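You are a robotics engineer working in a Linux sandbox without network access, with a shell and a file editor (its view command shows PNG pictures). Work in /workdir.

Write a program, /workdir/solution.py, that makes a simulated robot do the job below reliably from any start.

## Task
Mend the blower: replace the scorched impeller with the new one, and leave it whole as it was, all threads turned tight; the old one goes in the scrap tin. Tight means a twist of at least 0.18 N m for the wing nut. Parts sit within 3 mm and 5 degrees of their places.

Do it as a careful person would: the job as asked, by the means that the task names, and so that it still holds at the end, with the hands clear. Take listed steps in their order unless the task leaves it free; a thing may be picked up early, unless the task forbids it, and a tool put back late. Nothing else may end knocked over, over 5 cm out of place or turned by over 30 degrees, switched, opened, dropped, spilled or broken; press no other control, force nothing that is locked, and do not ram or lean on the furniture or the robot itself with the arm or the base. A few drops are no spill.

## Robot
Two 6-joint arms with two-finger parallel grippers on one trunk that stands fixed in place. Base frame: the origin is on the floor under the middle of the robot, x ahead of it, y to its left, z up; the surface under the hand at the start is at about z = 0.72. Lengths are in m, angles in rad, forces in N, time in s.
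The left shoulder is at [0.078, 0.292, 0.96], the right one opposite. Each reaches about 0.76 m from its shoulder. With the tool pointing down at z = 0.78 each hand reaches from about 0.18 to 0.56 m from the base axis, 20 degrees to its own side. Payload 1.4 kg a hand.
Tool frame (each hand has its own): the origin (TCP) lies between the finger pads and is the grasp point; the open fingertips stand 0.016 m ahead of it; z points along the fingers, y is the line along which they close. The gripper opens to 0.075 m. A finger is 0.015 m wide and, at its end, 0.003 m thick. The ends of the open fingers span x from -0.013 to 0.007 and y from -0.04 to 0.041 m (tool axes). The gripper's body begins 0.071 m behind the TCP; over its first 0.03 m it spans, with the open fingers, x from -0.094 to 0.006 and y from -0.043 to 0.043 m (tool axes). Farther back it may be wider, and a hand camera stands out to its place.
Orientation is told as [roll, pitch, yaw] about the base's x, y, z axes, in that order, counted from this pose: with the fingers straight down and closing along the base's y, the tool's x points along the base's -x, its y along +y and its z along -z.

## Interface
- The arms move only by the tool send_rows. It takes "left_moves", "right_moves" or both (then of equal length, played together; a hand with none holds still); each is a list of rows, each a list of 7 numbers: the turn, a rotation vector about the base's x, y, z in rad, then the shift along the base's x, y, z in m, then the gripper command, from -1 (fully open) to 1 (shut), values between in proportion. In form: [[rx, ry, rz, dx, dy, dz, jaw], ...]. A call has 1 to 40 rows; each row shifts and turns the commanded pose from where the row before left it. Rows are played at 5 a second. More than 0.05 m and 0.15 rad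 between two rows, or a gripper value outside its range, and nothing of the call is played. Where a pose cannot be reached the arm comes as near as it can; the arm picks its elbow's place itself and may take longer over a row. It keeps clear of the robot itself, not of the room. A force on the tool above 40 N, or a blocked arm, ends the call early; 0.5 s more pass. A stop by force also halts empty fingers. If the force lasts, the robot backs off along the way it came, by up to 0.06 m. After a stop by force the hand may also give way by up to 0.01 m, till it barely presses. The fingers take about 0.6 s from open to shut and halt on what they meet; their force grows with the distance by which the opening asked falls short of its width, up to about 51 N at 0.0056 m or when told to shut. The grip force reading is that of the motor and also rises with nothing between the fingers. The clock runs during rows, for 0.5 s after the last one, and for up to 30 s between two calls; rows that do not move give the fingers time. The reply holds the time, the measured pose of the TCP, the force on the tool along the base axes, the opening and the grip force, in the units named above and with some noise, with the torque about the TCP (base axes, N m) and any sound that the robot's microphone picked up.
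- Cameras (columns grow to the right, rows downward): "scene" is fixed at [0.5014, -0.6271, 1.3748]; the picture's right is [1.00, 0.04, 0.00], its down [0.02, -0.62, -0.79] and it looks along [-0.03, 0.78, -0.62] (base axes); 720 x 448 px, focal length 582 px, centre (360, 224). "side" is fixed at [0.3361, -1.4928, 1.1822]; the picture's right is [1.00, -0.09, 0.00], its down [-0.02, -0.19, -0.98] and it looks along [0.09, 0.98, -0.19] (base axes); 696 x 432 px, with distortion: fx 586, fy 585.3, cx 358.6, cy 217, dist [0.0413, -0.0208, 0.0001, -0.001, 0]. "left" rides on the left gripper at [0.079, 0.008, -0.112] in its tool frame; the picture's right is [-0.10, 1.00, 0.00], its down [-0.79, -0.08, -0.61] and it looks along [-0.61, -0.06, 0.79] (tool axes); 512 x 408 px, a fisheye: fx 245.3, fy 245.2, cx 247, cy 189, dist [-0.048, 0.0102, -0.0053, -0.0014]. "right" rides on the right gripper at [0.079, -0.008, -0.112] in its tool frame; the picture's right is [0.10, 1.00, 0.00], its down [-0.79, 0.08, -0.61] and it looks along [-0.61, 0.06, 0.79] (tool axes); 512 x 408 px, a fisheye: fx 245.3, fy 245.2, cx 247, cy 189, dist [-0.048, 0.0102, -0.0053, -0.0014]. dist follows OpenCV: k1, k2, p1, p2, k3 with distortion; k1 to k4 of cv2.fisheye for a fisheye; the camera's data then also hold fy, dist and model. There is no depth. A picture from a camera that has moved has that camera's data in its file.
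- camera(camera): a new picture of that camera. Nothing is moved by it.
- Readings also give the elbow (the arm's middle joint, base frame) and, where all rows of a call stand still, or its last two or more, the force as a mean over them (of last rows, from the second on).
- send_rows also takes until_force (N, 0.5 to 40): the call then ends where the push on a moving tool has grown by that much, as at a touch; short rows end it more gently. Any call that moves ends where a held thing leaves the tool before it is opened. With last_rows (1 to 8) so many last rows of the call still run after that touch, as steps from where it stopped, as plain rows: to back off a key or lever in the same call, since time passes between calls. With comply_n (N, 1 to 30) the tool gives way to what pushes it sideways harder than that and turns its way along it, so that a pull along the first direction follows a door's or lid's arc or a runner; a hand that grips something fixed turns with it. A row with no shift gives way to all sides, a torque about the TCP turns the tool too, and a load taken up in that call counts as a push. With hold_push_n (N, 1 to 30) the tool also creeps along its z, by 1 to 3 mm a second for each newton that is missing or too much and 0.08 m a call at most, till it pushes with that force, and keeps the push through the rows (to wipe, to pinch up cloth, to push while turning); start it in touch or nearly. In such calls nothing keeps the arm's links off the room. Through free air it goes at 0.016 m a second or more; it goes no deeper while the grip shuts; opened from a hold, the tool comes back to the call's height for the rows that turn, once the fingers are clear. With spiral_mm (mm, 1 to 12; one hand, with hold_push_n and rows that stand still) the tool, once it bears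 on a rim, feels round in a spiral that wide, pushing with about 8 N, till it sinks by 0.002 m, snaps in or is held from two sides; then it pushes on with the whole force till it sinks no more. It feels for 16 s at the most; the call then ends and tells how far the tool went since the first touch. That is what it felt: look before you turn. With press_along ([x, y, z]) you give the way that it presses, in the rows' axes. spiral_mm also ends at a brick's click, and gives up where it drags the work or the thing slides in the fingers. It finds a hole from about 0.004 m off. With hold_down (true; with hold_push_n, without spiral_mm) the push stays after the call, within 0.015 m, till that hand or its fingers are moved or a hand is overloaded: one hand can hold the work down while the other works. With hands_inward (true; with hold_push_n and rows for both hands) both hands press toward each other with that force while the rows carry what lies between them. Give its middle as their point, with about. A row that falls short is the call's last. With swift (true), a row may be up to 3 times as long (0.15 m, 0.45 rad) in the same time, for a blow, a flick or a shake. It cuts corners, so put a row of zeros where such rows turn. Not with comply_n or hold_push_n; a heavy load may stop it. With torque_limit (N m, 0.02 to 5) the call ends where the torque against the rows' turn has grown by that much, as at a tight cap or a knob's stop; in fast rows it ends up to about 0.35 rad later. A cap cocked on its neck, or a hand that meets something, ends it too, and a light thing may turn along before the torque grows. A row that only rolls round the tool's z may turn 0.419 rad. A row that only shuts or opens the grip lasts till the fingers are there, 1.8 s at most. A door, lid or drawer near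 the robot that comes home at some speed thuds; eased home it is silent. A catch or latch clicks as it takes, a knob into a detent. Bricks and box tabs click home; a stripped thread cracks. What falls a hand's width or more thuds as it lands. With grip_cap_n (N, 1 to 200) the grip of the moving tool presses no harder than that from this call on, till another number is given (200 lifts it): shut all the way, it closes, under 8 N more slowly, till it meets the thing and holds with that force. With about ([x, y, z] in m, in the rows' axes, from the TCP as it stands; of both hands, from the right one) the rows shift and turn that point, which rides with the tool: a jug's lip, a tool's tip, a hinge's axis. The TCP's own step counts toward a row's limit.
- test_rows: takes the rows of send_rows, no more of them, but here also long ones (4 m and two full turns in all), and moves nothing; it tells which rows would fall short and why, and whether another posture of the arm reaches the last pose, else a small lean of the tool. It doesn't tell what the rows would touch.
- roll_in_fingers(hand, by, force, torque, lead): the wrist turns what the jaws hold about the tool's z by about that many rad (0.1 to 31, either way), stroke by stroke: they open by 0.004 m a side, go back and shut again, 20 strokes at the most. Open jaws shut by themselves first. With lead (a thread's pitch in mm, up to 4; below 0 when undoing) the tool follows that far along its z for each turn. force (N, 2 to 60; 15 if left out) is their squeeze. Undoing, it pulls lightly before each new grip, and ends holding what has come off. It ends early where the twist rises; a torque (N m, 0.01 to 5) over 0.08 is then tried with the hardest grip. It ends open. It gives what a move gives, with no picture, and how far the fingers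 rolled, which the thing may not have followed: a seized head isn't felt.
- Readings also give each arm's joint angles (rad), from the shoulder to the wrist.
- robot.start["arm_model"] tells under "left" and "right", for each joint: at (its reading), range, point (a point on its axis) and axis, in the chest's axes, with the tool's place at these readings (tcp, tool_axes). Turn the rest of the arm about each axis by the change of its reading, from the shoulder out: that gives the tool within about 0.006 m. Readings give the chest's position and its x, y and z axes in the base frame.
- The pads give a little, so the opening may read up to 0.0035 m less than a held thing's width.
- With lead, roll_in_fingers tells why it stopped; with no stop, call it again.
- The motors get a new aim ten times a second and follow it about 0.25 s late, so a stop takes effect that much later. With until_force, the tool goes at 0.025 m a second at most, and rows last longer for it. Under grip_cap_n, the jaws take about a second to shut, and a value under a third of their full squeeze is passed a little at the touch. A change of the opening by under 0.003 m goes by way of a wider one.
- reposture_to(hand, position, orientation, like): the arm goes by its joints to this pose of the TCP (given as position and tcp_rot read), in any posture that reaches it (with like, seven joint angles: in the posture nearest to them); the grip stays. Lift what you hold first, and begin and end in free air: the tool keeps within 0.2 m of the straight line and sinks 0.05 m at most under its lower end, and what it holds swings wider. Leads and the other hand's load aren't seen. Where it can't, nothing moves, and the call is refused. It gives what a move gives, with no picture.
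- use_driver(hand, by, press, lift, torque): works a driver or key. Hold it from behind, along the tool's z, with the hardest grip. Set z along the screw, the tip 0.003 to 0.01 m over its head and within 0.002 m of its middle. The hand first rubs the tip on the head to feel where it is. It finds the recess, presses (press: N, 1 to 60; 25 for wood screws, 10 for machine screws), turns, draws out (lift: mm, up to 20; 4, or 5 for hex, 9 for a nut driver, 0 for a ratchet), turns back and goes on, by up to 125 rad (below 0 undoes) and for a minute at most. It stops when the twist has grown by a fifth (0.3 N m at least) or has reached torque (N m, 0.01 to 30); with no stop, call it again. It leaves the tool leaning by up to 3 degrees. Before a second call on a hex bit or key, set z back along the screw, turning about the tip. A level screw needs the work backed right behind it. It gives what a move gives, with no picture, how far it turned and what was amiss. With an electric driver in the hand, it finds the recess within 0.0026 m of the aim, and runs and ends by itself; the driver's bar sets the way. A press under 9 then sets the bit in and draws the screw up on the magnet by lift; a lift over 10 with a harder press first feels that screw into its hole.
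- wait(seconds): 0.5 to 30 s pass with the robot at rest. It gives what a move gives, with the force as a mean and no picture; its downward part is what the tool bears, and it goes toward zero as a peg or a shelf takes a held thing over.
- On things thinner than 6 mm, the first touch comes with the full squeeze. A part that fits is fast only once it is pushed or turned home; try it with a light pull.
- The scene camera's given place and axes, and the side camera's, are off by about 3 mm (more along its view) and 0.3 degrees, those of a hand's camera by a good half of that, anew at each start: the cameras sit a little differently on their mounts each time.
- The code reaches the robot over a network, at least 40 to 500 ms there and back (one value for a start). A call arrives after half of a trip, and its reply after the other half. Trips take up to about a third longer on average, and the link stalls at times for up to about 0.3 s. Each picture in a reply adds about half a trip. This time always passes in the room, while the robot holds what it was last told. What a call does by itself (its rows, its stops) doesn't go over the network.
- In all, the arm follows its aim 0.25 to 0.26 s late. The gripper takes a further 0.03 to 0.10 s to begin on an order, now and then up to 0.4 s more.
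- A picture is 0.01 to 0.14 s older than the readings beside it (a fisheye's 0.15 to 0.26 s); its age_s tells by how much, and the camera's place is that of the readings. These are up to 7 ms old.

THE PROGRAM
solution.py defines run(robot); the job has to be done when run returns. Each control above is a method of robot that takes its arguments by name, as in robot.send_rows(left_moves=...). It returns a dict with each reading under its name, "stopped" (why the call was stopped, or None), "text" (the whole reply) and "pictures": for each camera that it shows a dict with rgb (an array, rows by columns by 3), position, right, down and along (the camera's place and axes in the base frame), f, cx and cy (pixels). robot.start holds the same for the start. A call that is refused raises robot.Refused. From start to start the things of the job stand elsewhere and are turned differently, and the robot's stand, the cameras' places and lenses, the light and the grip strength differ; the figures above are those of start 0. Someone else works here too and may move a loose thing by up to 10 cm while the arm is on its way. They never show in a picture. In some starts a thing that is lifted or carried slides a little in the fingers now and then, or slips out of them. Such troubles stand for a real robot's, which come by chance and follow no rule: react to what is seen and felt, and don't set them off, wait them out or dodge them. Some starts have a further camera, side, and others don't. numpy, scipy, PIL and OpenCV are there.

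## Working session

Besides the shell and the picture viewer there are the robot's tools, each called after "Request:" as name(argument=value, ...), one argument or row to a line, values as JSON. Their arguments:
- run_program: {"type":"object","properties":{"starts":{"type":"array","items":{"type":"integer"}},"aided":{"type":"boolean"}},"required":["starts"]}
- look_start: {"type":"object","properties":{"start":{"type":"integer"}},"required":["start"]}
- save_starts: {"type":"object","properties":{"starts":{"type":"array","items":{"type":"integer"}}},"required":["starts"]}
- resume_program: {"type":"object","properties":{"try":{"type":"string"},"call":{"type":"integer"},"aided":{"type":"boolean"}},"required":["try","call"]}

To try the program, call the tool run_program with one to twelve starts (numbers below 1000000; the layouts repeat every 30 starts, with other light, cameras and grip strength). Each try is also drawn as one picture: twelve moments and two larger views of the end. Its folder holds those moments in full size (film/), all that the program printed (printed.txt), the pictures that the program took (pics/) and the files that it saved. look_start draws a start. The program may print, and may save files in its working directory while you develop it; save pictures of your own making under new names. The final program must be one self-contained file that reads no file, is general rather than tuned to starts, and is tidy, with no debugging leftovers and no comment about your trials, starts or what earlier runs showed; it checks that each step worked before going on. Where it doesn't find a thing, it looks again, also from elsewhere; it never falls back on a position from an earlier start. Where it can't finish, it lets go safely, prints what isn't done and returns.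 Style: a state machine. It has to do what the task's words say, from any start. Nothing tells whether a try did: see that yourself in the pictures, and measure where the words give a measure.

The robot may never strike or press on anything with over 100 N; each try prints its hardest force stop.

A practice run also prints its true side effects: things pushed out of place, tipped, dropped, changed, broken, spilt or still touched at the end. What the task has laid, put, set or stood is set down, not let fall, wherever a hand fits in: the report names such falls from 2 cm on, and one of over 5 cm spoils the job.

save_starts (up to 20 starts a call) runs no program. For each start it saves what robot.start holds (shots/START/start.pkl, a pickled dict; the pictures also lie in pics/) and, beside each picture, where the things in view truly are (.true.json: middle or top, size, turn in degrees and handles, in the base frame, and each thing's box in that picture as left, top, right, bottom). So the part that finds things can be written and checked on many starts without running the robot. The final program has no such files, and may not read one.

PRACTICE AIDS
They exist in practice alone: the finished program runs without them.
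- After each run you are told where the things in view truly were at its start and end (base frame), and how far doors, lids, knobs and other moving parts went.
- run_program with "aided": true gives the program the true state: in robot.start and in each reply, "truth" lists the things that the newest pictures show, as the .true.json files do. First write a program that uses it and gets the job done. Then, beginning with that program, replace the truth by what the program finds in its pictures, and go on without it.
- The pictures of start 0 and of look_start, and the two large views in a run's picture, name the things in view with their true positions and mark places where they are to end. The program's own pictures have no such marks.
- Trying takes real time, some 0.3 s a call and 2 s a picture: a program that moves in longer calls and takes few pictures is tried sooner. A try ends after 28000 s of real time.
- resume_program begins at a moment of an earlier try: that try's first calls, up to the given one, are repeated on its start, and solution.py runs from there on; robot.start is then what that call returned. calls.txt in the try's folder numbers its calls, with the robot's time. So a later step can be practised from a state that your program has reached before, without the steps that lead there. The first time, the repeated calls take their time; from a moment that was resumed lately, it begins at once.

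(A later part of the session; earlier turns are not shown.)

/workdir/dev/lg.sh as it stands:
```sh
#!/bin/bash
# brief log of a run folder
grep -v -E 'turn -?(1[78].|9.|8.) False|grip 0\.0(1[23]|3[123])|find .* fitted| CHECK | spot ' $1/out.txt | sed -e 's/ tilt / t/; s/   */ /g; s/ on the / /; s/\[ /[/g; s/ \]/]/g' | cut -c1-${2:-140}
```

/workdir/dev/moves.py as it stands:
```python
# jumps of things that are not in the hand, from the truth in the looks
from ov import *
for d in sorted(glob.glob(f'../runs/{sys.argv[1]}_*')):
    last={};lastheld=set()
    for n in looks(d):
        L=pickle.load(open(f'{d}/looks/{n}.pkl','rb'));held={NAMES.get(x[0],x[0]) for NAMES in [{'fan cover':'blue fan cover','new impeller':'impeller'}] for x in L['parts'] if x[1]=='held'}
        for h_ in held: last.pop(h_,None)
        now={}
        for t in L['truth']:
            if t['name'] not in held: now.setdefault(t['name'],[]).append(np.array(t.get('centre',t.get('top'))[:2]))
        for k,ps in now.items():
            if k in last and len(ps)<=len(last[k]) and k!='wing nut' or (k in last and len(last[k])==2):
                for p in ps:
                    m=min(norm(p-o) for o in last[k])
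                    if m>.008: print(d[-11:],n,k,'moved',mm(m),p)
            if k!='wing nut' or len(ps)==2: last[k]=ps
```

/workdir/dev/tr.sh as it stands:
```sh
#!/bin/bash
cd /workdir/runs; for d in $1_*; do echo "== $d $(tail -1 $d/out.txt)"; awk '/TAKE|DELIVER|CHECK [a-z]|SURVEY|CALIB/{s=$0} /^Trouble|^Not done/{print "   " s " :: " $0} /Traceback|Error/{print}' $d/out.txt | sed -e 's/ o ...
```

```bash
cd /workdir/dev; ./tr.sh 023; python moves.py 023
```

```text
== 023_start42 [739 1468] END cpu 53
== 023_start43 [959 1596] END cpu 55
== 023_start44 [762 1290] END cpu 51
== 023_start45 [814 1456] END cpu 56
   [509 832] TAKE wing nut blower 2 :: the fingers met something at the wing nut.
== 023_start46 [931 1672] END cpu 53
== 023_start47 [954 1428] END cpu 52
== 023_start48 [813 1347] END cpu 50
== 023_start49 [976 1597] END cpu 58
== 023_start50 [755 1333] END cpu 52
== 023_start51 [872 1543] END cpu 62
== 023_start52 [576 921] END cpu 46
   [50 95] TAKE wing nut table 10 :: the fingers find no hold on a wing nut.
   [121 205] TAKE wing nut table 10 :: the fingers find no hold on a wing nut.
   [227 377] TAKE wing nut table 10 :: the fingers find no hold on a wing nut.
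   [298 488] TAKE wing nut table 10 :: the fingers find no hold on a wing nut.
   [369 599] TAKE wing nut table 10 :: the fingers find no hold on a wing nut.
   [440 711] TAKE wing nut table 10 :: the fingers find no hold on a wing nut.
   [511 822] TAKE wing nut table 10 :: the fingers find no hold on a wing nut.
   [511 822] TAKE wing nut table 10 :: Not done: the wing nut is not on the table.
   [511 822] TAKE wing nut table 10 :: Not done: the wing nut is not on the table.
   [511 822] TAKE wing nut table 10 :: Not done: the finger guard is not on the table.
   [511 822] TAKE wing nut table 10 :: Not done: the fan cover is not on the table.
   [511 822] TAKE wing nut table 10 :: Not done: the scorched impeller is not in the tin.
   [511 822] TAKE wing nut table 10 :: Not done: the new impeller is not on the blower.
   [511 822] TAKE wing nut table 10 :: Not done: the fan cover is not on the blower.
   [511 822] TAKE wing nut table 10 :: Not done: the finger guard is not on the blower.
   [511 822] TAKE wing nut table 10 :: Not done: the wing nut is not on the blower.
   [511 822] TAKE wing nut table 10 :: Not done: the wing nut is not on the blower.
== 023_start53 [740 1350] END cpu 50
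```

```bash
cd /workdir; wc -l src/*; cat dev/seg.sh dev/tr.sh
```

```text
    6 src/0_head.txt
  114 src/a_geom.py
  388 src/b_vision.py
  419 src/c_arm.py
  106 src/d_things.py
   90 src/e_table.py
  229 src/f_eyes.py
  397 src/g_hand.py
  136 src/h_job.py
 1885 total
#!/bin/bash
# seg.sh run from to [width]
./lg.sh /workdir/runs/$1 ${4:-140} | awk -v a=$2 -v b=$3 '/^\[/{n=substr($1,2)+0} n>=a&&n<=b'
#!/bin/bash
cd /workdir/runs; for d in $1_*; do echo "== $d $(tail -1 $d/out.txt)"; awk '/TAKE|DELIVER|CHECK [a-z]|SURVEY|CALIB/{s=$0} /^Trouble|^Not done/{print "   " s " :: " $0} /Traceback|Error/{print}' $d/out.txt | sed -e 's/ on the / /; s/Trouble: //; s/the left arm was stopped: //' | cut -c1-130; done
```

```bash
cd /workdir; cat src/0_head.txt src/a_geom.py src/d_things.py src/e_table.py
```

```text
"""Mends the blower: the scorched impeller goes into the scrap tin and the new one takes its place.

The left arm does the work, guided by its own camera. The blower is also its yardstick: every view
of it corrects what is known of the arm's errors. Heights are felt, and each step is checked.
"""

from collections import namedtuple
from contextlib import suppress
from itertools import product

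import cv2
import numpy as np

cv2.setNumThreads(1)
UP = np.array([0.0, 0.0, 1.0])
TOOL_DOWN = np.diag([-1.0, 1.0, -1.0])
TIP = np.array([0.0015, 0, 0.016])


# ---------------------------------------------------------------- rigid motions

def rot(vector):
    return cv2.Rodrigues(np.array(vector, float))[0]


def rotvec(R):
    sine = np.array([R[2, 1] - R[1, 2], R[0, 2] - R[2, 0], R[1, 0] - R[0, 1]]) / 2
    if np.trace(R) > 2.9999:
        return sine
    return cv2.Rodrigues(np.ascontiguousarray(R))[0].ravel()


def orthonormal(R):
    u, _, vt = np.linalg.svd(R)
    return u @ vt


def frame(R, position):
    T = np.eye(4)
    T[:3, :3], T[:3, 3] = R, position
    return T


def shift(x, y, z):
    return frame(np.eye(3), [x, y, z])


def flat(x, y, z, yaw):
    return frame(rot(UP * yaw), [x, y, z])


def inv(T):
    return frame(T[:3, :3].T, -T[:3, :3].T @ T[:3, 3])


def carry(T, points):
    return np.asarray(points, float) @ T[:3, :3].T + T[:3, 3]


def exp6(x):
    return frame(rot(x[:3]), x[3:])


def log6(T):
    return np.r_[rotvec(T[:3, :3]), T[:3, 3]]


def heading(T):
    return np.arctan2(T[1, 0], T[0, 0])


def towards(angle):
    return np.array([np.cos(angle), np.sin(angle), 0.0])


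def slant(T):
    return np.arccos(np.clip(T[2, 2], -1, 1))


def wrap(angle, period=2 * np.pi):
    return (angle + period / 2) % period - period / 2


def first(pair):
    return pair[0]


def norm(v):
    return float(np.linalg.norm(v))


def cross(a, b):
    return a[..., [1, 2, 0]] * b[..., [2, 0, 1]] - a[..., [2, 0, 1]] * b[..., [1, 2, 0]]


def above(T, height):
    return shift(0, 0, height) @ T


def levelled(T):
    return flat(*T[:3, 3], heading(T))


def turned(T, point, angle):
    """A pose turned about the upright line through a point."""
    return flat(*point, angle) @ shift(*-point) @ T


def apart(A, B):
    return norm((A - B)[:2, 3])


def hand_at(point, yaw, lean):
    """The tool's pose with its fingertips at a point; a positive lean lowers the camera's side."""
    R = rot(UP * yaw) @ rot([0, -lean, 0]) @ TOOL_DOWN
    return frame(R, point - R @ TIP)


def tool_yaw(T):
    return np.arctan2(-T[0, 1], T[1, 1])


# ---------------------------------------------------------------- the things of the job

TABLE = 0.72
STUD, STUD_TOP, SHAFT_TOP, FREE_NUT, PITCH = 0.072, 0.084, 0.062, 0.082, 0.001

Grip = namedtuple('Grip', 'turn height ledge width opening')
Grip.__doc__ = """The hand's yaw and the fingertips' height on a part, the height of a face that they can feel
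for (or None), the part's width there and the opening to come with."""


class Thing:
    """What a thing looks like: shapes to fit, and bodies that show in its colour from afar."""

    def __init__(self, name, shapes, colour, period, bodies=None):
        self.name, self.shapes, self.colour, self.period = name, shapes, colour, period
        self.bodies = bodies or [shape.corners for shape in shapes if shape.colour]
        self.corners = np.vstack([shape.corners for shape in shapes])
        self.half = abs(self.corners).max(0)
        self.state, self.pose, self.may_tilt = 'loose', None, False

    def alike(self, pose):
        """The poses that look the same as this one, which is the first."""
        return [pose @ flat(0, 0, 0, turn) for turn in np.arange(0, 6.28, self.period)]

    def distance(self, pose, points):
        """How far points are from the box that holds the thing in this pose."""
        return np.linalg.norm(np.maximum(abs(carry(inv(pose), points)) - self.half, 0), axis=-1)

    def same_way(self, pose, other):
        """The pose that looks like the one, and is turned most like the other."""
        return max(self.alike(pose), key=lambda pose: np.cos(heading(pose) - heading(other)))


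class Part(Thing):
    """A thing that is handled.

    Its pose counts from the blower while it is 'fitted', from the camera while it is 'held',
    and from the base while it is 'loose'.
    """

    def __init__(self, name, shapes, colour, period, home, grip, bodies=None):
        super().__init__(name, shapes, colour, period, bodies)
        self.home, self.grip, self.may_tilt = home, grip, colour != 'grey'
        self.state, self.pose, self.spot = 'fitted', home, None


def make_blower():
    base, block = Box(0, 0.008, 0.105, 0.062, 'dark'), Box(0.007, 0.0435, 0.0852, 0.0453, 'blue')
    outlet = Placed(shift(0, -0.017, 0), Box(0.04, 0.068, 0.03, 0.013))
    shapes = [base, block, Drum(0.04, 0.069, 0.041), Rim(0.07, 0.0422, 'light'), Rim(0.07, -0.036, 'light'),
              *around(2, 0, Placed(flat(0, 0.07, 0, np.pi / 2), outlet)),
              *around(2, STUD, Drum(0.04, 0.069, 0.007), Rim(0.07, 0.0078, 'light'), Drum(0.07, STUD_TOP, 0.002))]
    return Thing('blower', shapes, 'blue or black', np.pi, [base.corners, Box(0, 0.074, 0.085, 0.044).corners])


def make_tin():
    rim, bowl = Box(0.031, 0.034, 0.075, 0.06, 'orange'), Box(0, 0.031, 0.069, 0.054, 'orange')
    return Thing('scrap tin', [rim, bowl], 'red', np.pi, [np.vstack([rim.corners, bowl.corners])])


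def make_nut(side):
    shapes = [Drum(0, 0.009, 0.007), Box(0.004, 0.018, 0.017, 0.002)]
    tops = [Rim(0.009, 0.007, None).corners]
    for x, edge in product((-1, 1), ([(0.006, 0.009), (0.012, 0.018)], [(0.012, 0.018), (0.016, 0.018)])):
        tops.append(np.array([[x * r, y, z] for r, z in edge for y in (-0.0015, 0.0015)]))
    return Part('wing nut', shapes, 'grey', np.pi, shift(side * STUD, 0, 0.076),
                Grip(0, 0.0022, 0, 0.013, 0.034), tops)


def make_guard():
    strap, top = Box(0, 0.002, 0.084, 0.011, 'any'), Rim(0.021, 0.029, 'grey')
    shapes = [strap, Drum(0, 0.021, 0.029, 'any'), top, *around(2, STUD, Rim(0.002, -0.003, 'any'))]
    bodies = [top.corners] + [end.corners for end in around(2, 0.057, Box(0, 0.002, 0.027, 0.011))]
    return Part('finger guard', shapes, 'grey', np.pi, shift(0, 0, 0.074),
                Grip(np.pi / 2, 0.0045, 0.002, 0.0577, 0.075), bodies)


def make_cover():
    shapes = [Box(0.0005, 0.0035, 0.0855, 0.0442, 'blue'), Drum(0.004, 0.018, 0.026),
              *around(2, STUD, Rim(0.004, -0.003, 'any'))]
    return Part('fan cover', shapes, 'blue', np.pi, shift(0, 0, 0.07),
                Grip(np.pi / 2, 0.006, 0.004, 0.0514, 0.072))


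def make_impeller(name, colour, edge, ledge):
    shapes = [Drum(0, 0.003, 0.032, edge), Drum(0.003, 0.039, 0.0075, edge), Rim(0.039, 0.0075, 'light'),
              *around(8, 0.0195, Box(0.003, 0.018, 0.012, 0.0012, edge), Box(0.0175, 0.0185, 0.01, 0.001, 'light'))]
    return Part(name, shapes, colour, np.pi / 4, shift(0, 0, 0.047), Grip(0, 0.027, ledge, 0.0142, 0.04))


def search(picture, thing, middle, reach, alone=False):
    """Where the thing may stand within reach of a middle, level with it: (score, pose), the best first."""
    size, found = max(thing.half[:2]), []
    turns = [flat(0, 0, 0, yaw) for yaw in np.arange(0, thing.period - 0.01, np.pi / 12)]
    for score, rough in matches(picture, thing.bodies, thing.colour, middle, reach, size / 16, turns, alone):
        if score < 0.3:
            break
        turns = [flat(0, 0, 0, heading(rough) + yaw) for yaw in np.linspace(-0.24, 0.24, 9)]
        found.append(matches(picture, thing.bodies, thing.colour, rough[:3, 3], size / 2, size / 36, turns)[0])
    return sorted(found, key=first, reverse=True)


def doubt(tilt, yaw, place, height):
    return np.diag(np.array([tilt, tilt, yaw, place, place, height]) ** 2)


# ---------------------------------------------------------------- room on the table

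TRAVEL = TABLE + 0.112
HAND = np.array([[x, side * y, z] for side in (-1, 1) for x, y, z in (
    (0, 30, 16), (-53, 40, -50), (-94, 0, -71), (-94, 43, -71), (-94, 43, -110), (-45, 43, -90), (100, 25, -100))]) / 1000


def copies(points, places, yaws):
    """Points turned by each of the yaws and moved to each of the places."""
    (x, y, z), cos, sin = points.T, np.cos(yaws)[:, None], np.sin(yaws)[:, None]
    return np.stack([cos * x - sin * y, sin * x + cos * y, z + 0 * cos], -1) + places[:, None]


class Table:
    """A map of the bare table top, with the leaflet that stands on it."""

    CELL = 0.005

    def __init__(self, pictures, blower):
        self.places, self.blower = level_grid([0.42, 0.25, TABLE], 0.6, self.CELL), blower
        bare = np.zeros(self.places.shape[:2], np.uint8)
        for picture in pictures:
            rgb, seen = picture.from_above(self.places)
            bare |= seen & (share(rgb, 'wood') > 0.5)
        bare = cv2.morphologyEx(bare, cv2.MORPH_OPEN, disc(1))
        _, patches, sizes, _ = cv2.connectedComponentsWithStats(bare)
        if len(sizes) < 2:
            raise Trouble('there is no bare table in sight')
        bare = np.uint8(patches == 1 + sizes[1:, cv2.CC_STAT_AREA].argmax())
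        top = cv2.fillConvexPoly(0 * bare, cv2.convexHull(cv2.findNonZero(bare)), 1)
        self.room, self.inland = (cv2.distanceTransform(free, cv2.DIST_L2, 5) * self.CELL for free in (bare, top))
        self.beam = Thing('robot\'s cross-beam', [Box(-0.12, 0.12, 0.12, 0.43, 'dark')], 'grey', np.pi)
        self.beam.pose = shift(0.04, 0, TABLE + 0.11)
        self.leaflet = Thing('leaflet', [Box(-0.15, 0.15, 0.21, 0.04, 'light')], 'grey', 2 * np.pi)
        self.leaflet.pose = self.leaflet_foot(np.float32(bare)) @ frame(rot([-0.47, 0, 0]), [0, 0.007, 0.113])

    def leaflet_foot(self, bare):
        """The pose of the leaflet's foot: a covered oblong with bare table before it and at its ends."""
        found = []
        for yaw in np.radians(np.arange(0, 360, 3)):
            x, y, _ = (level_grid([0, 0, 0], 0.27, self.CELL) @ rot(UP * yaw)).transpose(2, 0, 1)
            inside = (abs(x) < 0.205) & (abs(y) < 0.092)
            front, ends = (abs(x) < 0.205) & (abs(y + 0.11) < 0.01), (abs(abs(x) - 0.225) < 0.01) & (abs(y) < 0.092)
            kernel = np.float32(front / front.sum() + ends / ends.sum() - 4 * inside / inside.sum())
            scores = cv2.filter2D(bare, -1, kernel, borderType=cv2.BORDER_CONSTANT)
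            scores *= (self.places - self.blower.pose[:3, 3]) @ towards(yaw + np.pi / 2) > 0.15
            found.append((scores.max(), flat(*self.places.reshape(-1, 3)[scores.argmax()], yaw)))
        return max(found, key=first)[1]

    def least(self, distances, places):
        """The least of a map's values over each row of places."""
        return sample(distances, (places - self.places[0, 0])[..., 1::-1] / self.CELL).min(-1)

    def hand_room(self, hands):
        """How well each row of points on a hand keeps clear of the leaflet, the blower and the robot."""
        leaflet, blower, beam = (thing.distance(thing.pose, hands).min(-1)
                                 for thing in (self.leaflet, self.blower, self.beam))
        room = np.minimum(leaflet, 0.06) + 2 * np.minimum(leaflet - 0.025, 0) + np.minimum(blower, 0.03)
        return np.where((beam < 0.03) | (leaflet <= 0), -1, room)

    def headroom(self, places):
        """How far a hand that travels over these places stays from the leaflet, measured from its axis."""
        return self.leaflet.distance(self.leaflet.pose, places * [1, 1, 0] + TRAVEL * UP)

    def spot_for(self, part, base, taken):
        """The best pose to set a part down in, clear of the (thing, pose) pairs that are taken."""
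        places = self.places[::2, ::2][self.room[::2, ::2] > 0.01]
        places = places[(abs(np.linalg.norm((places - base)[:, :2], axis=1) - 0.36) < 0.13) & (places[:, 0] > 0.22)]
        if not len(places):
            raise Trouble('there is no bare table in reach')
        rolls = np.tile([0, -0.4, 0.4, -0.8, 0.8, -1.2, 1.2], len(places))
        places = np.repeat(places, 7, 0)
        yaws = np.arctan2(places[:, 1] - base[1], places[:, 0] - base[0]) + rolls
        outline = np.array(list(product(np.linspace(-1, 1, 9), np.linspace(-1, 1, 5), [0]))) * np.maximum(part.half, 0.02)
        covered = copies(outline, places, yaws - part.grip.turn)
        room = np.min([self.least(self.room, covered)]
                      + [thing.distance(pose, covered).min(1) for thing, pose in taken], 0)
        hands = copies(carry(hand_at(part.grip.height * UP, 0, 0.3), HAND), places, yaws)
        offsets = places - self.blower.pose[:3, 3]
        way = places[:, None] - np.linspace(0, 0.7, 6)[:, None] * offsets[:, None]
        score = (3 * np.minimum(room, 0.03) + 2 * self.hand_room(hands) + np.minimum(self.headroom(way).min(1), 0.14)
                 + 0.3 * np.minimum(self.least(self.inland, covered), 0.08)
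                 + 1.5 * np.minimum(self.beam.distance(self.beam.pose, way).min(1), 0.17)
                 - 0.04 * np.linalg.norm(offsets, axis=1) - 0.006 * abs(rolls))
        best = np.argmax(score - (room < 0.006))
        if room[best] < 0.006:
            raise Trouble(f'there is no room for the {part.name}')
        return flat(*places[best], yaws[best] - part.grip.turn)
```

```bash
cd /workdir; cat src/g_hand.py
```

```text
# ---------------------------------------------------------------- handling parts

TIP_CORNER = np.array([0.005, 0, 0.016])
PECKS = [(0, 0), (0, 0)] + [(radius * np.cos(angle), radius * np.sin(angle)) for radius in (0.0022, 0.004)
                            for angle in np.radians([0, 180, 60, 240, 120, 300])]


class Hand:
    """Picks parts up, sets them down and fits them."""

    def __init__(self, arm, eyes):
        self.arm, self.eyes, self.width = arm, eyes, 0.0

    def feel_cover(self):
        """Touches the cover, which tells where the fingertips are in the camera's view."""
        arm, eyes = self.arm, self.eyes
        corners = [np.array([x, y, 0.074]) for x in (-0.055, 0.055) for y in (-0.03, 0.03)]
        corner = min(corners, key=lambda corner: norm(carry(eyes.blower.pose, corner) - arm.base))
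        arm.follow([0.02])
        for height in (0.03, 0.012):
            point = carry(eyes.blower.pose, corner)
            goal = hand_at(point, arm.bearing(point), 0.3)
            self.eyes.travel(above(goal, height))
            eyes.see_blower()
        met = arm.descend(goal)
        if met is None or met > 0.008:
            raise Trouble('the cover was not felt where it was seen')
        eyes.see_blower()
        arm.calibration.feel(TIP_CORNER, 0.074)
        arm.go(above(goal, 0.03))

    def easiest(self, poses):
        """Of several poses of the tool, the one in reach with the most room and the least roll."""
        poses = [pose for pose in poses if self.arm.reaches(pose) and self.arm.reaches(above(pose, 0.03), 0)]
        if not poses:
            return None
        room = self.eyes.table.hand_room(np.array([carry(pose, HAND) for pose in poses]))
        best = np.argmax(room - 0.01 * abs(np.array([self.arm.roll(pose) for pose in poses])))
        return poses[best] if room[best] > -0.5 else None

    def grip_for(self, part, leans):
        pose = self.eyes.where(part)
        if slant(pose) < 0.09:
            pose = levelled(pose)
        for lean, askew in product([*leans, 0.1, -0.1, 0.7, -0.35, 0.9], (0, -0.25, 0.25) if part in self.eyes.nuts else [0]):
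            grip = hand_at(part.grip.height * UP, part.grip.turn + askew, lean)
            goal = self.easiest([alike @ grip for alike in part.alike(pose)])
            if goal is not None:
                return goal
        raise Trouble(f'the {part.name} is out of reach')

    def approach(self, part, leans):
        """Brings the open fingers just above a part, following it if it has moved; returns the grip's pose."""
        self.arm.follow([part.grip.opening])
        height = 0.06
        for _ in range(6):
            self.eyes.travel(above(self.grip_for(part, leans), height))
            moved = self.eyes.find(part)
            goal = self.grip_for(part, leans)
            if height < 0.03 and moved < 0.005 and abs(wrap(tool_yaw(goal) - tool_yaw(self.arm.pose()))) < 0.2:
                return goal
            height = 0.06 if moved > 0.015 else 0.021
        raise Trouble(f'the {part.name} could not be followed')

    def pick(self, part, leans=(0.2, 0.35, 0.5)):
        arm, grip = self.arm, part.grip
        goal = self.approach(part, leans)
        arm.go(above(goal, 0.014), step=0.01)
        arm.settle(above(goal, 0.014))
        if grip.ledge is not None:
            gap = carry(goal, TIP_CORNER)[2] - self.eyes.where(part)[2, 3] - grip.ledge
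            met = arm.descend(above(goal, -gap))
            if met is None or met > 0.008:
                raise Trouble(f'the {part.name} was not felt where it was seen')
            goal = above(goal, met)
            if part.state == 'loose':
                part.pose = above(part.pose, met)
        level = self.eyes.where(part)[2, 3]
        arm.go(goal, step=0.008)
        if norm(arm.miss()) > 0.006:
            raise Trouble(f'the fingers met something at the {part.name}')
        arm.settle(goal)
        if self.eyes.find(part) > 0.005:
            raise Trouble(f'the {part.name} has moved')
        if part.state == 'loose':
            self.eyes.set_height(part, level)
        if abs(arm.shut() - grip.width) > 0.003:
            raise Trouble(f'the grip on the {part.name} missed')
        self.take_over(part)
        self.lift(part, 0.045)

    def take_over(self, part):
        """Notes that a part now moves with the hand, midway between the fingers."""
        local = inv(self.arm.pose()) @ self.eyes.where(part)
        local[1, 3] -= carry(local, part.grip.height * UP)[1]
        part.state, part.pose, self.width = 'held', inv(self.arm.calibration.seat) @ local, self.arm.read('width')

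    def holds(self):
        return abs(self.arm.read('width') - self.width) < 0.004

    def lift(self, part, height):
        arm, start = self.arm, self.arm.pose()
        arm.go(arm.nearest(above(start, height)), step=0.008)
        if not self.holds():
            raise Trouble(f'the {part.name} did not come along')
        if arm.miss()[2] < -0.015:
            arm.go(start, step=0.008)
            self.let_go(part)
            raise Trouble(f'the {part.name} is stuck')
        self.eyes.look()

    def rise(self, height):
        self.arm.go(self.arm.nearest(above(self.arm.pose(), height)), step=0.015)

    def withdraw(self):
        """Opens the fingers and rises clear of everything."""
        here = self.arm.pose()
        self.arm.follow([here, min(self.arm.read('width') + 0.03, 0.075)])
        self.rise(max(0.02, TRAVEL + 0.016 - here[2, 3]))

    def holding(self, part, pose):
        """The tool's pose that puts the held part in this one."""
        return pose @ inv(self.arm.calibration.seat @ part.pose)

    def putting(self, part, pose):
        """The tool's pose that puts the held part in this pose, the same way round if that is feasible."""
        goals = [self.holding(part, alike) for alike in part.alike(pose)]
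        goal = self.easiest(goals[:1] if part.period > 1 else goals)
        goal = self.easiest(goals) if goal is None else goal
        if goal is None:
            raise Trouble(f'the place for the {part.name} is out of reach')
        return goal

    def let_go(self, part, wider=0.02):
        """Eases the push on a held part that rests on something, and opens the fingers."""
        arm = self.arm
        here = arm.pose()
        arm.follow([here, here])
        part.state, part.pose = 'loose', self.eyes.where(part)
        arm.follow([min(arm.read('width') + wider, 0.075)])

    def set_down(self, part):
        arm, spot = self.arm, self.eyes.spot_for(part)
        self.eyes.travel(above(self.putting(part, spot), 0.04))
        self.eyes.look()
        met = arm.descend(self.putting(part, spot), 0.016)
        if met is None or met > 0.014 or not self.holds():
            self.eyes.shunned.append((part, spot))
            part.spot = None
            raise Trouble(f'the {part.name} did not come to rest on the table')
        self.let_go(part)
        self.rise(0.06)

    def set_down_here(self, part):
        """Lowers a held part on whatever is below it."""
        if self.arm.descend(above(self.arm.pose(), TABLE - self.eyes.where(part)[2, 3]), 0.016) is None:
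            raise Trouble(f'there is nothing under the {part.name}')
        self.let_go(part)

    def over_tin(self, part):
        """The tool's pose that rests the held part in the tin, tilted as little as the arm's reach allows."""
        middle = self.eyes.tin.pose[:3, 3]
        bearing = self.arm.bearing(middle)
        upright = self.holding(part, np.eye(4))
        sideways = flat(0, 0, 0, bearing - np.pi / 2 - tool_yaw(upright))
        for inset, tilt in product((0.012, 0.024), np.arange(0.2, 0.86, 0.05)):
            pose = frame(rot(-tilt * towards(bearing + np.pi / 2)), middle - inset * tilt / 0.7 * towards(bearing))
            pose = pose @ sideways
            goal = self.holding(part, above(pose, TABLE + 0.004 - carry(pose, part.corners)[:, 2].min()))
            if self.arm.reaches(goal, 0.012) and self.arm.reaches(above(goal, 0.05)):
                return goal
        raise Trouble('the scrap tin is out of reach')

    def scrap(self, part):
        arm = self.arm
        for _ in range(3):
            self.eyes.travel(above(self.over_tin(part), 0.05))
            if self.eyes.find(self.eyes.tin) < 0.015:
                break
        goal = self.over_tin(part)
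        arm.go(above(goal, 0.04), step=0.015)
        met = arm.descend(goal, 0.024)
        if met is None or met > 0.018 or not self.holds():
            raise Trouble(f'the {part.name} did not come to rest in the tin')
        self.let_go(part, 0.016)
        part.pose = flat(*part.pose[:2, 3], TABLE + 0.004, 0)
        arm.go(shift(*-0.04 * arm.pose()[:3, 2] + 0.02 * UP) @ arm.pose(), step=0.015)

    def fit(self, part):
        """Lowers a held part into its place on the blower, trying beside it where it does not go in."""
        arm, eyes = self.arm, self.eyes
        clear = 0.03 if part is eyes.new else 0.019
        self.eyes.travel(above(self.putting(part, eyes.blower.pose @ part.home), clear + 0.025))
        if not eyes.see_blower():
            raise Trouble('the blower is not where it was')
        for x, y in PECKS:
            for step in (0.012, 0.004):
                goal = self.putting(part, eyes.blower.pose @ shift(y, x, 0) @ part.home)
                arm.go(above(goal, clear), step=step)
                if step > 0.01:
                    eyes.see_blower()
            arm.settle(above(goal, clear))
            arm.link.heard = ''
            met = arm.descend(goal)
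            if part is eyes.new and met is not None and met < 0.008:
                arm.go(above(goal, met - 0.016), step=0.004, learn=False)
                met = arm.pose()[2, 3] - goal[2, 3] if 'snap' in arm.link.heard else None
            elif part is eyes.new and met is not None and met < 0.022:
                eyes.set_height(part, eyes.blower.pose[2, 3] + SHAFT_TOP)
            if not self.holds():
                raise Trouble(f'the {part.name} slipped')
            if met is not None and met < 0.0045:
                self.let_go(part)
                self.rise(0.05)
                return
            arm.go(above(arm.pose(), 0.015), step=0.008)
        raise Trouble(f'the {part.name} does not go into its place')


# ---------------------------------------------------------------- turning wing nuts

class Spanner:
    """Turns wing nuts stroke by stroke; a nut's pose keeps count of its height and of its wings' way."""

    OPEN, TIGHT = 0.046, 0.4
    STROKES = [(np.pi, 0.3, 0.012), (np.pi / 2, 0.3, 0.012), (np.pi / 2, 0.4, 0.01), (np.pi / 2, 0.5, 0.004)]

    def __init__(self, arm, eyes, hand):
        self.arm, self.eyes, self.hand = arm, eyes, hand
        self.trim = 0.0

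    def stroke_for(self, nut):
        """The longest stroke, and the hand's lean for it, that the arm reaches at a nut's stud."""
        foot = (self.eyes.blower.pose @ nut.home)[:3, 3]
        bearing = self.arm.bearing(foot)
        for span, lean, margin in self.STROKES:
            ends = product((bearing - span / 2 - 0.06, bearing + span / 2 + 0.06), (foot, foot + 0.02 * UP))
            if all(self.arm.reaches(hand_at(point, yaw, lean), margin) for yaw, point in ends):
                return span, lean
        raise Trouble('a wing nut is out of reach')

    def swing(self, nut, angle, rise, step, **options):
        """Turns the hand about a nut's stud; returns whether a torque limit stopped it."""
        stud, start = (self.eyes.blower.pose @ nut.home)[:3, 3], self.arm.goal
        poses = [above(turned(start, stud, angle * s), rise * s) for s in easing(abs(angle) / step)]
        with suppress(Slip):
            return self.arm.follow(poses, swift=step > 0.15, **options)
        return False

    def note(self, nut, angle=0.0):
        """Counts a turn of a gripped nut, and takes its wings' way from the fingers' opening."""
        wings = tool_yaw(self.arm.pose()) + (np.pi / 2 if self.arm.read('width') > 0.02 else 0)
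        height = np.clip(nut.pose[2, 3] + angle / (2 * np.pi) * PITCH, nut.home[2, 3], FREE_NUT)
        nut.pose = flat(*nut.home[:2, 3], height, wings - heading(self.eyes.blower.pose))

    def grip_pose(self, nut, way):
        span, lean = self.stroke_for(nut)
        pose = self.eyes.where(nut)
        limit = self.arm.bearing(pose[:3, 3]) - way * (span / 2 + 0.06)
        tips = max(nut.home[2, 3] + nut.grip.height, nut.pose[2, 3] + 0.0014) + self.trim
        return hand_at(carry(self.eyes.blower.pose, [*nut.home[:2, 3], tips]),
                       limit + way * (way * (heading(pose) - limit) % span), lean)

    def grip(self, nut, way):
        """Takes hold of a nut on its stud, by its boss or by its wing tips, for a stroke that way."""
        arm = self.arm
        for _ in range(6):
            goal, here = self.grip_pose(nut, way), arm.pose()
            arm.follow([here, self.OPEN])
            if apart(goal, here) > 0.015:
                for height in (0.05, 0.022):
                    self.eyes.travel(above(self.grip_pose(nut, way), height))
                    if not self.eyes.see_blower() and height > 0.03:
                        raise Trouble('the blower is not where it was')
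                arm.go(above(self.grip_pose(nut, way), 0.004), step=0.008)
            else:
                arm.follow([above(here, 0.002), above(here, 0.004)])
                self.swing(nut, arm.roll(goal) - arm.roll(here), goal[2, 3] - here[2, 3], 0.3)
            self.eyes.see_blower()
            goal = self.grip_pose(nut, way)
            arm.go(goal, step=0.004)
            arm.settle(goal)
            width = arm.shut()
            if abs(width - nut.grip.width) < 0.003 or abs(width - 0.033) < 0.004:
                return self.note(nut)
            self.trim = np.clip(self.trim + (0.0008 if width > nut.grip.width else -0.0008), -0.0025, 0.0025)
        if nut.pose[2, 3] > FREE_NUT - 0.0002:
            nut.state, nut.pose = 'loose', self.eyes.where(nut)
        raise Trouble('the fingers find no hold on a wing nut')

    def turn(self, nut, angle, step=0.13, **options):
        """Turns a gripped nut; returns whether a torque limit stopped it."""
        before = self.arm.roll(self.arm.pose())
        stopped = self.swing(nut, angle, angle / (2 * np.pi) * PITCH, step, **options)
        if nut.state == 'fitted':
            self.note(nut, self.arm.roll(self.arm.pose()) - before)
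        return stopped

    def room(self, nut, way):
        """How far the hand can still turn that way."""
        return self.stroke_for(nut)[0] / 2 - way * self.arm.roll(self.arm.goal)

    def comes_free(self):
        """Tries a gripped nut with a light pull."""
        here = self.arm.pose()
        self.arm.go(above(here, 0.01), step=0.005, learn=False)
        if self.arm.pose()[2, 3] - here[2, 3] > 0.005:
            return True
        self.arm.follow([here, here])
        return False

    def stays_on(self, nut):
        """Whether a nut that was in the hand stays on its stud; from then on it counts as fitted."""
        pose = inv(self.eyes.blower.pose) @ self.eyes.where(nut)
        if apart(pose, nut.home) > 0.007 or pose[2, 3] > FREE_NUT + 0.012 or (self.hand.holds() and self.comes_free()):
            return False
        nut.state, nut.pose = 'fitted', flat(*nut.home[:2, 3], FREE_NUT - PITCH / 2 * self.hand.holds(), heading(pose))
        return True

    def undo(self, nut):
        """Unscrews a nut and lifts it off."""
        for _ in range(int(9 * 2 * np.pi / self.stroke_for(nut)[0])):
            self.grip(nut, 1)
            self.turn(nut, self.room(nut, 1), 0.13 if nut.pose[2, 3] < nut.home[2, 3] + 0.0003 else 0.3)
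            if nut.pose[2, 3] > FREE_NUT - 0.0007 and abs(self.arm.read('width') - nut.grip.width) < 0.003:
                self.hand.take_over(nut)
                if not self.stays_on(nut):
                    self.hand.lift(nut, 0.02)
                    return
        raise Trouble('a wing nut does not come off')

    def start(self, nut):
        """Sets a held nut on its stud and turns it till the thread takes."""
        arm, eyes, span = self.arm, self.eyes, self.stroke_for(nut)[0]

        def on_stud(x=0.0, y=0.0):
            stud = carry(eyes.blower.pose, [*nut.home[:2, 3], FREE_NUT])
            yaw = arm.bearing(stud) + span / 2
            upright = self.hand.holding(nut, np.eye(4))
            return flat(*stud, yaw) @ flat(x, y, 0, -tool_yaw(upright)) @ upright

        self.eyes.travel(above(on_stud(), 0.035))
        if not eyes.see_blower():
            raise Trouble('the blower is not where it was')
        for x, y in PECKS:
            arm.go(above(on_stud(x, y), 0.011), step=0.01)
            eyes.see_blower()
            goal = on_stud(x, y)
            arm.go(above(goal, 0.006), step=0.004)
            arm.settle(above(goal, 0.006))
            met = arm.descend(goal, 0.004)
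            if met is not None and -0.003 < met < 0.004:
                arm.follow([above(goal, min(met, 0.001) - 0.004)] * 2)
                self.turn(nut, -span)
                if self.stays_on(nut):
                    return
                self.swing(nut, span, 0.002, 0.3)
            else:
                arm.go(above(arm.pose(), 0.012), step=0.006)
            if not self.hand.holds():
                raise Trouble('a wing nut slipped')
        raise Trouble('a wing nut does not take its thread')

    def draws_tight(self, nut):
        """Turns a gripped nut on in short steps; returns whether two twists running show that it is tight."""
        twists = []
        while self.room(nut, -1) > 0 and (len(twists) < 2 or max(twists[-2:]) > 0.2):
            self.turn(nut, -0.12)
            twists.append(abs(self.arm.read('moment')[2]))
            if len(twists) > 1 and min(twists[-2:]) >= self.TIGHT:
                return True
        return False

    def stroke_ends_tight(self, nut):
        while self.turn(nut, -self.room(nut, -1), torque_limit=0.2):
            if self.draws_tight(nut):
                return True
            if self.room(nut, -1) < 0.1:
                break
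        return False

    def tighten(self, nut):
        """Screws a nut down till the twist shows that it is tight."""
        for _ in range(int(9 * 2 * np.pi / self.stroke_for(nut)[0])):
            self.grip(nut, -1)
            if self.stroke_ends_tight(nut):
                break
        else:
            raise Trouble('a wing nut does not get tight')
        if nut.pose[2, 3] > nut.home[2, 3] + 2 * PITCH:
            self.undo(nut)
            raise Trouble('a wing nut binds before it is down')
        here = self.arm.pose()
        self.arm.follow([here, here, self.OPEN])
        self.hand.rise(0.04)
```

```bash
cd /workdir/dev; ./seg.sh 023_start52 1 125 170
```

```text
[1 3] CALIBRATE wing nut table 10
[15 29] see True 148 295 chi 17 tip [7.6 11.2 183.6] corr [-11.7 9. -16.6]
[17 32] see True 135 232 chi 21 tip [23.3 11.1 163.2] corr [3.8 9.2 3.1]
[19 36] see False 48 231 chi 16 tip [19.3 2.6 129.] corr [0. 0. 0.]
[21 42] see False 75 230 chi 4 tip [17.3 2.2 130.2] corr [0. 0. 0.]
[23 47] see True 143 284 chi 50 tip [17.3 4.8 134.1] corr [-2.3 1.6 14.1]
[26 52] see True 105 234 chi 12 tip [51.4 25.9 106.8] corr [-3.9 -3.4 2.7]
[32 62] met -5.9 miss [0.9 0.8 5.1] F [-1.5, -0.1, 7.8]
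[33 62] see False 63 216 chi 1 tip [52.7 29. 68.2] corr [0. 0. 0.]
[33 62] feel corr [1.6 -0.2 6.5] seat [2. 0.2 0.1 -0. -2.4 7.4]
[34 64] SURVEY wing nut table 10
[36 68] see True 149 444 chi 21 tip [109.6 4.7 271.3] corr [-2.2 0. -6.2]
[40 74] see True 124 359 chi 13 tip [131.5 -71.9 274.4] corr [-1.8 4.2 -1.3]
[48 88] see False 111 389 chi 17 tip [20.2 2.6 241.9] corr [0. 0. 0.]
[50 95] see True 128 384 chi 21 tip [24.3 7.8 243.2] corr [5.1 5.7 1.7]
[50 95] TAKE wing nut table 10
[53 110] see True 54 80 chi 77 tip [-74.6 3.6 140.4] corr [-2.8 3.4 12.4]
[55 112] see True 67 89 chi 7 tip [-71. 2.2 100.5] corr [0.5 2.1 0.4]
[63 124] grip 0.021 44.5 miss [1.3 -2.3 6.6] tipB [-74.6 1.3 84.9]
[67 128] see True 67 81 chi 9 tip [-74.5 -1.9 85.4] corr [0.5 -2.1 0.1]
[73 137] grip 0.0208 43.9 miss [1.8 -3.2 5.6] tipB [-75.5 1.8 84.7]
[83 150] grip 0.021 44.0 miss [3.8 -2.1 5.] tipB [-76.6 -0.3 84.8]
[93 164] grip 0.0211 42.5 miss [2.4 -3.6 3.8] tipB [-76.2 1.9 84.4]
[103 177] grip 0.0209 44.6 miss [3.7 -2. 4.] tipB [-76.3 -0.4 84.8]
[113 191] grip 0.021 44.9 miss [2.8 -3.8 3.7] tipB [-76.7 1.8 84.5]
Trouble: the fingers find no hold on a wing nut.
[113 191] RECOVER wing nut table 10
[115 194] LOOK_AGAIN wing nut table 10
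[117 196] see True 113 219 chi 26 tip [19.7 2.5 153.] corr [0.6 0.5 2.5]
[119 200] see False 55 222 chi 9 tip [20.2 2. 151.4] corr [0. 0. 0.]
[121 205] see True 81 244 chi 14 tip [18.8 6.9 151.4] corr [1. 4.5 -0.4]
[121 205] TAKE wing nut table 10
[124 210] see True 58 95 chi 88 tip [-60.6 3.1 122.6] corr [11.6 2.2 -7.8]
```

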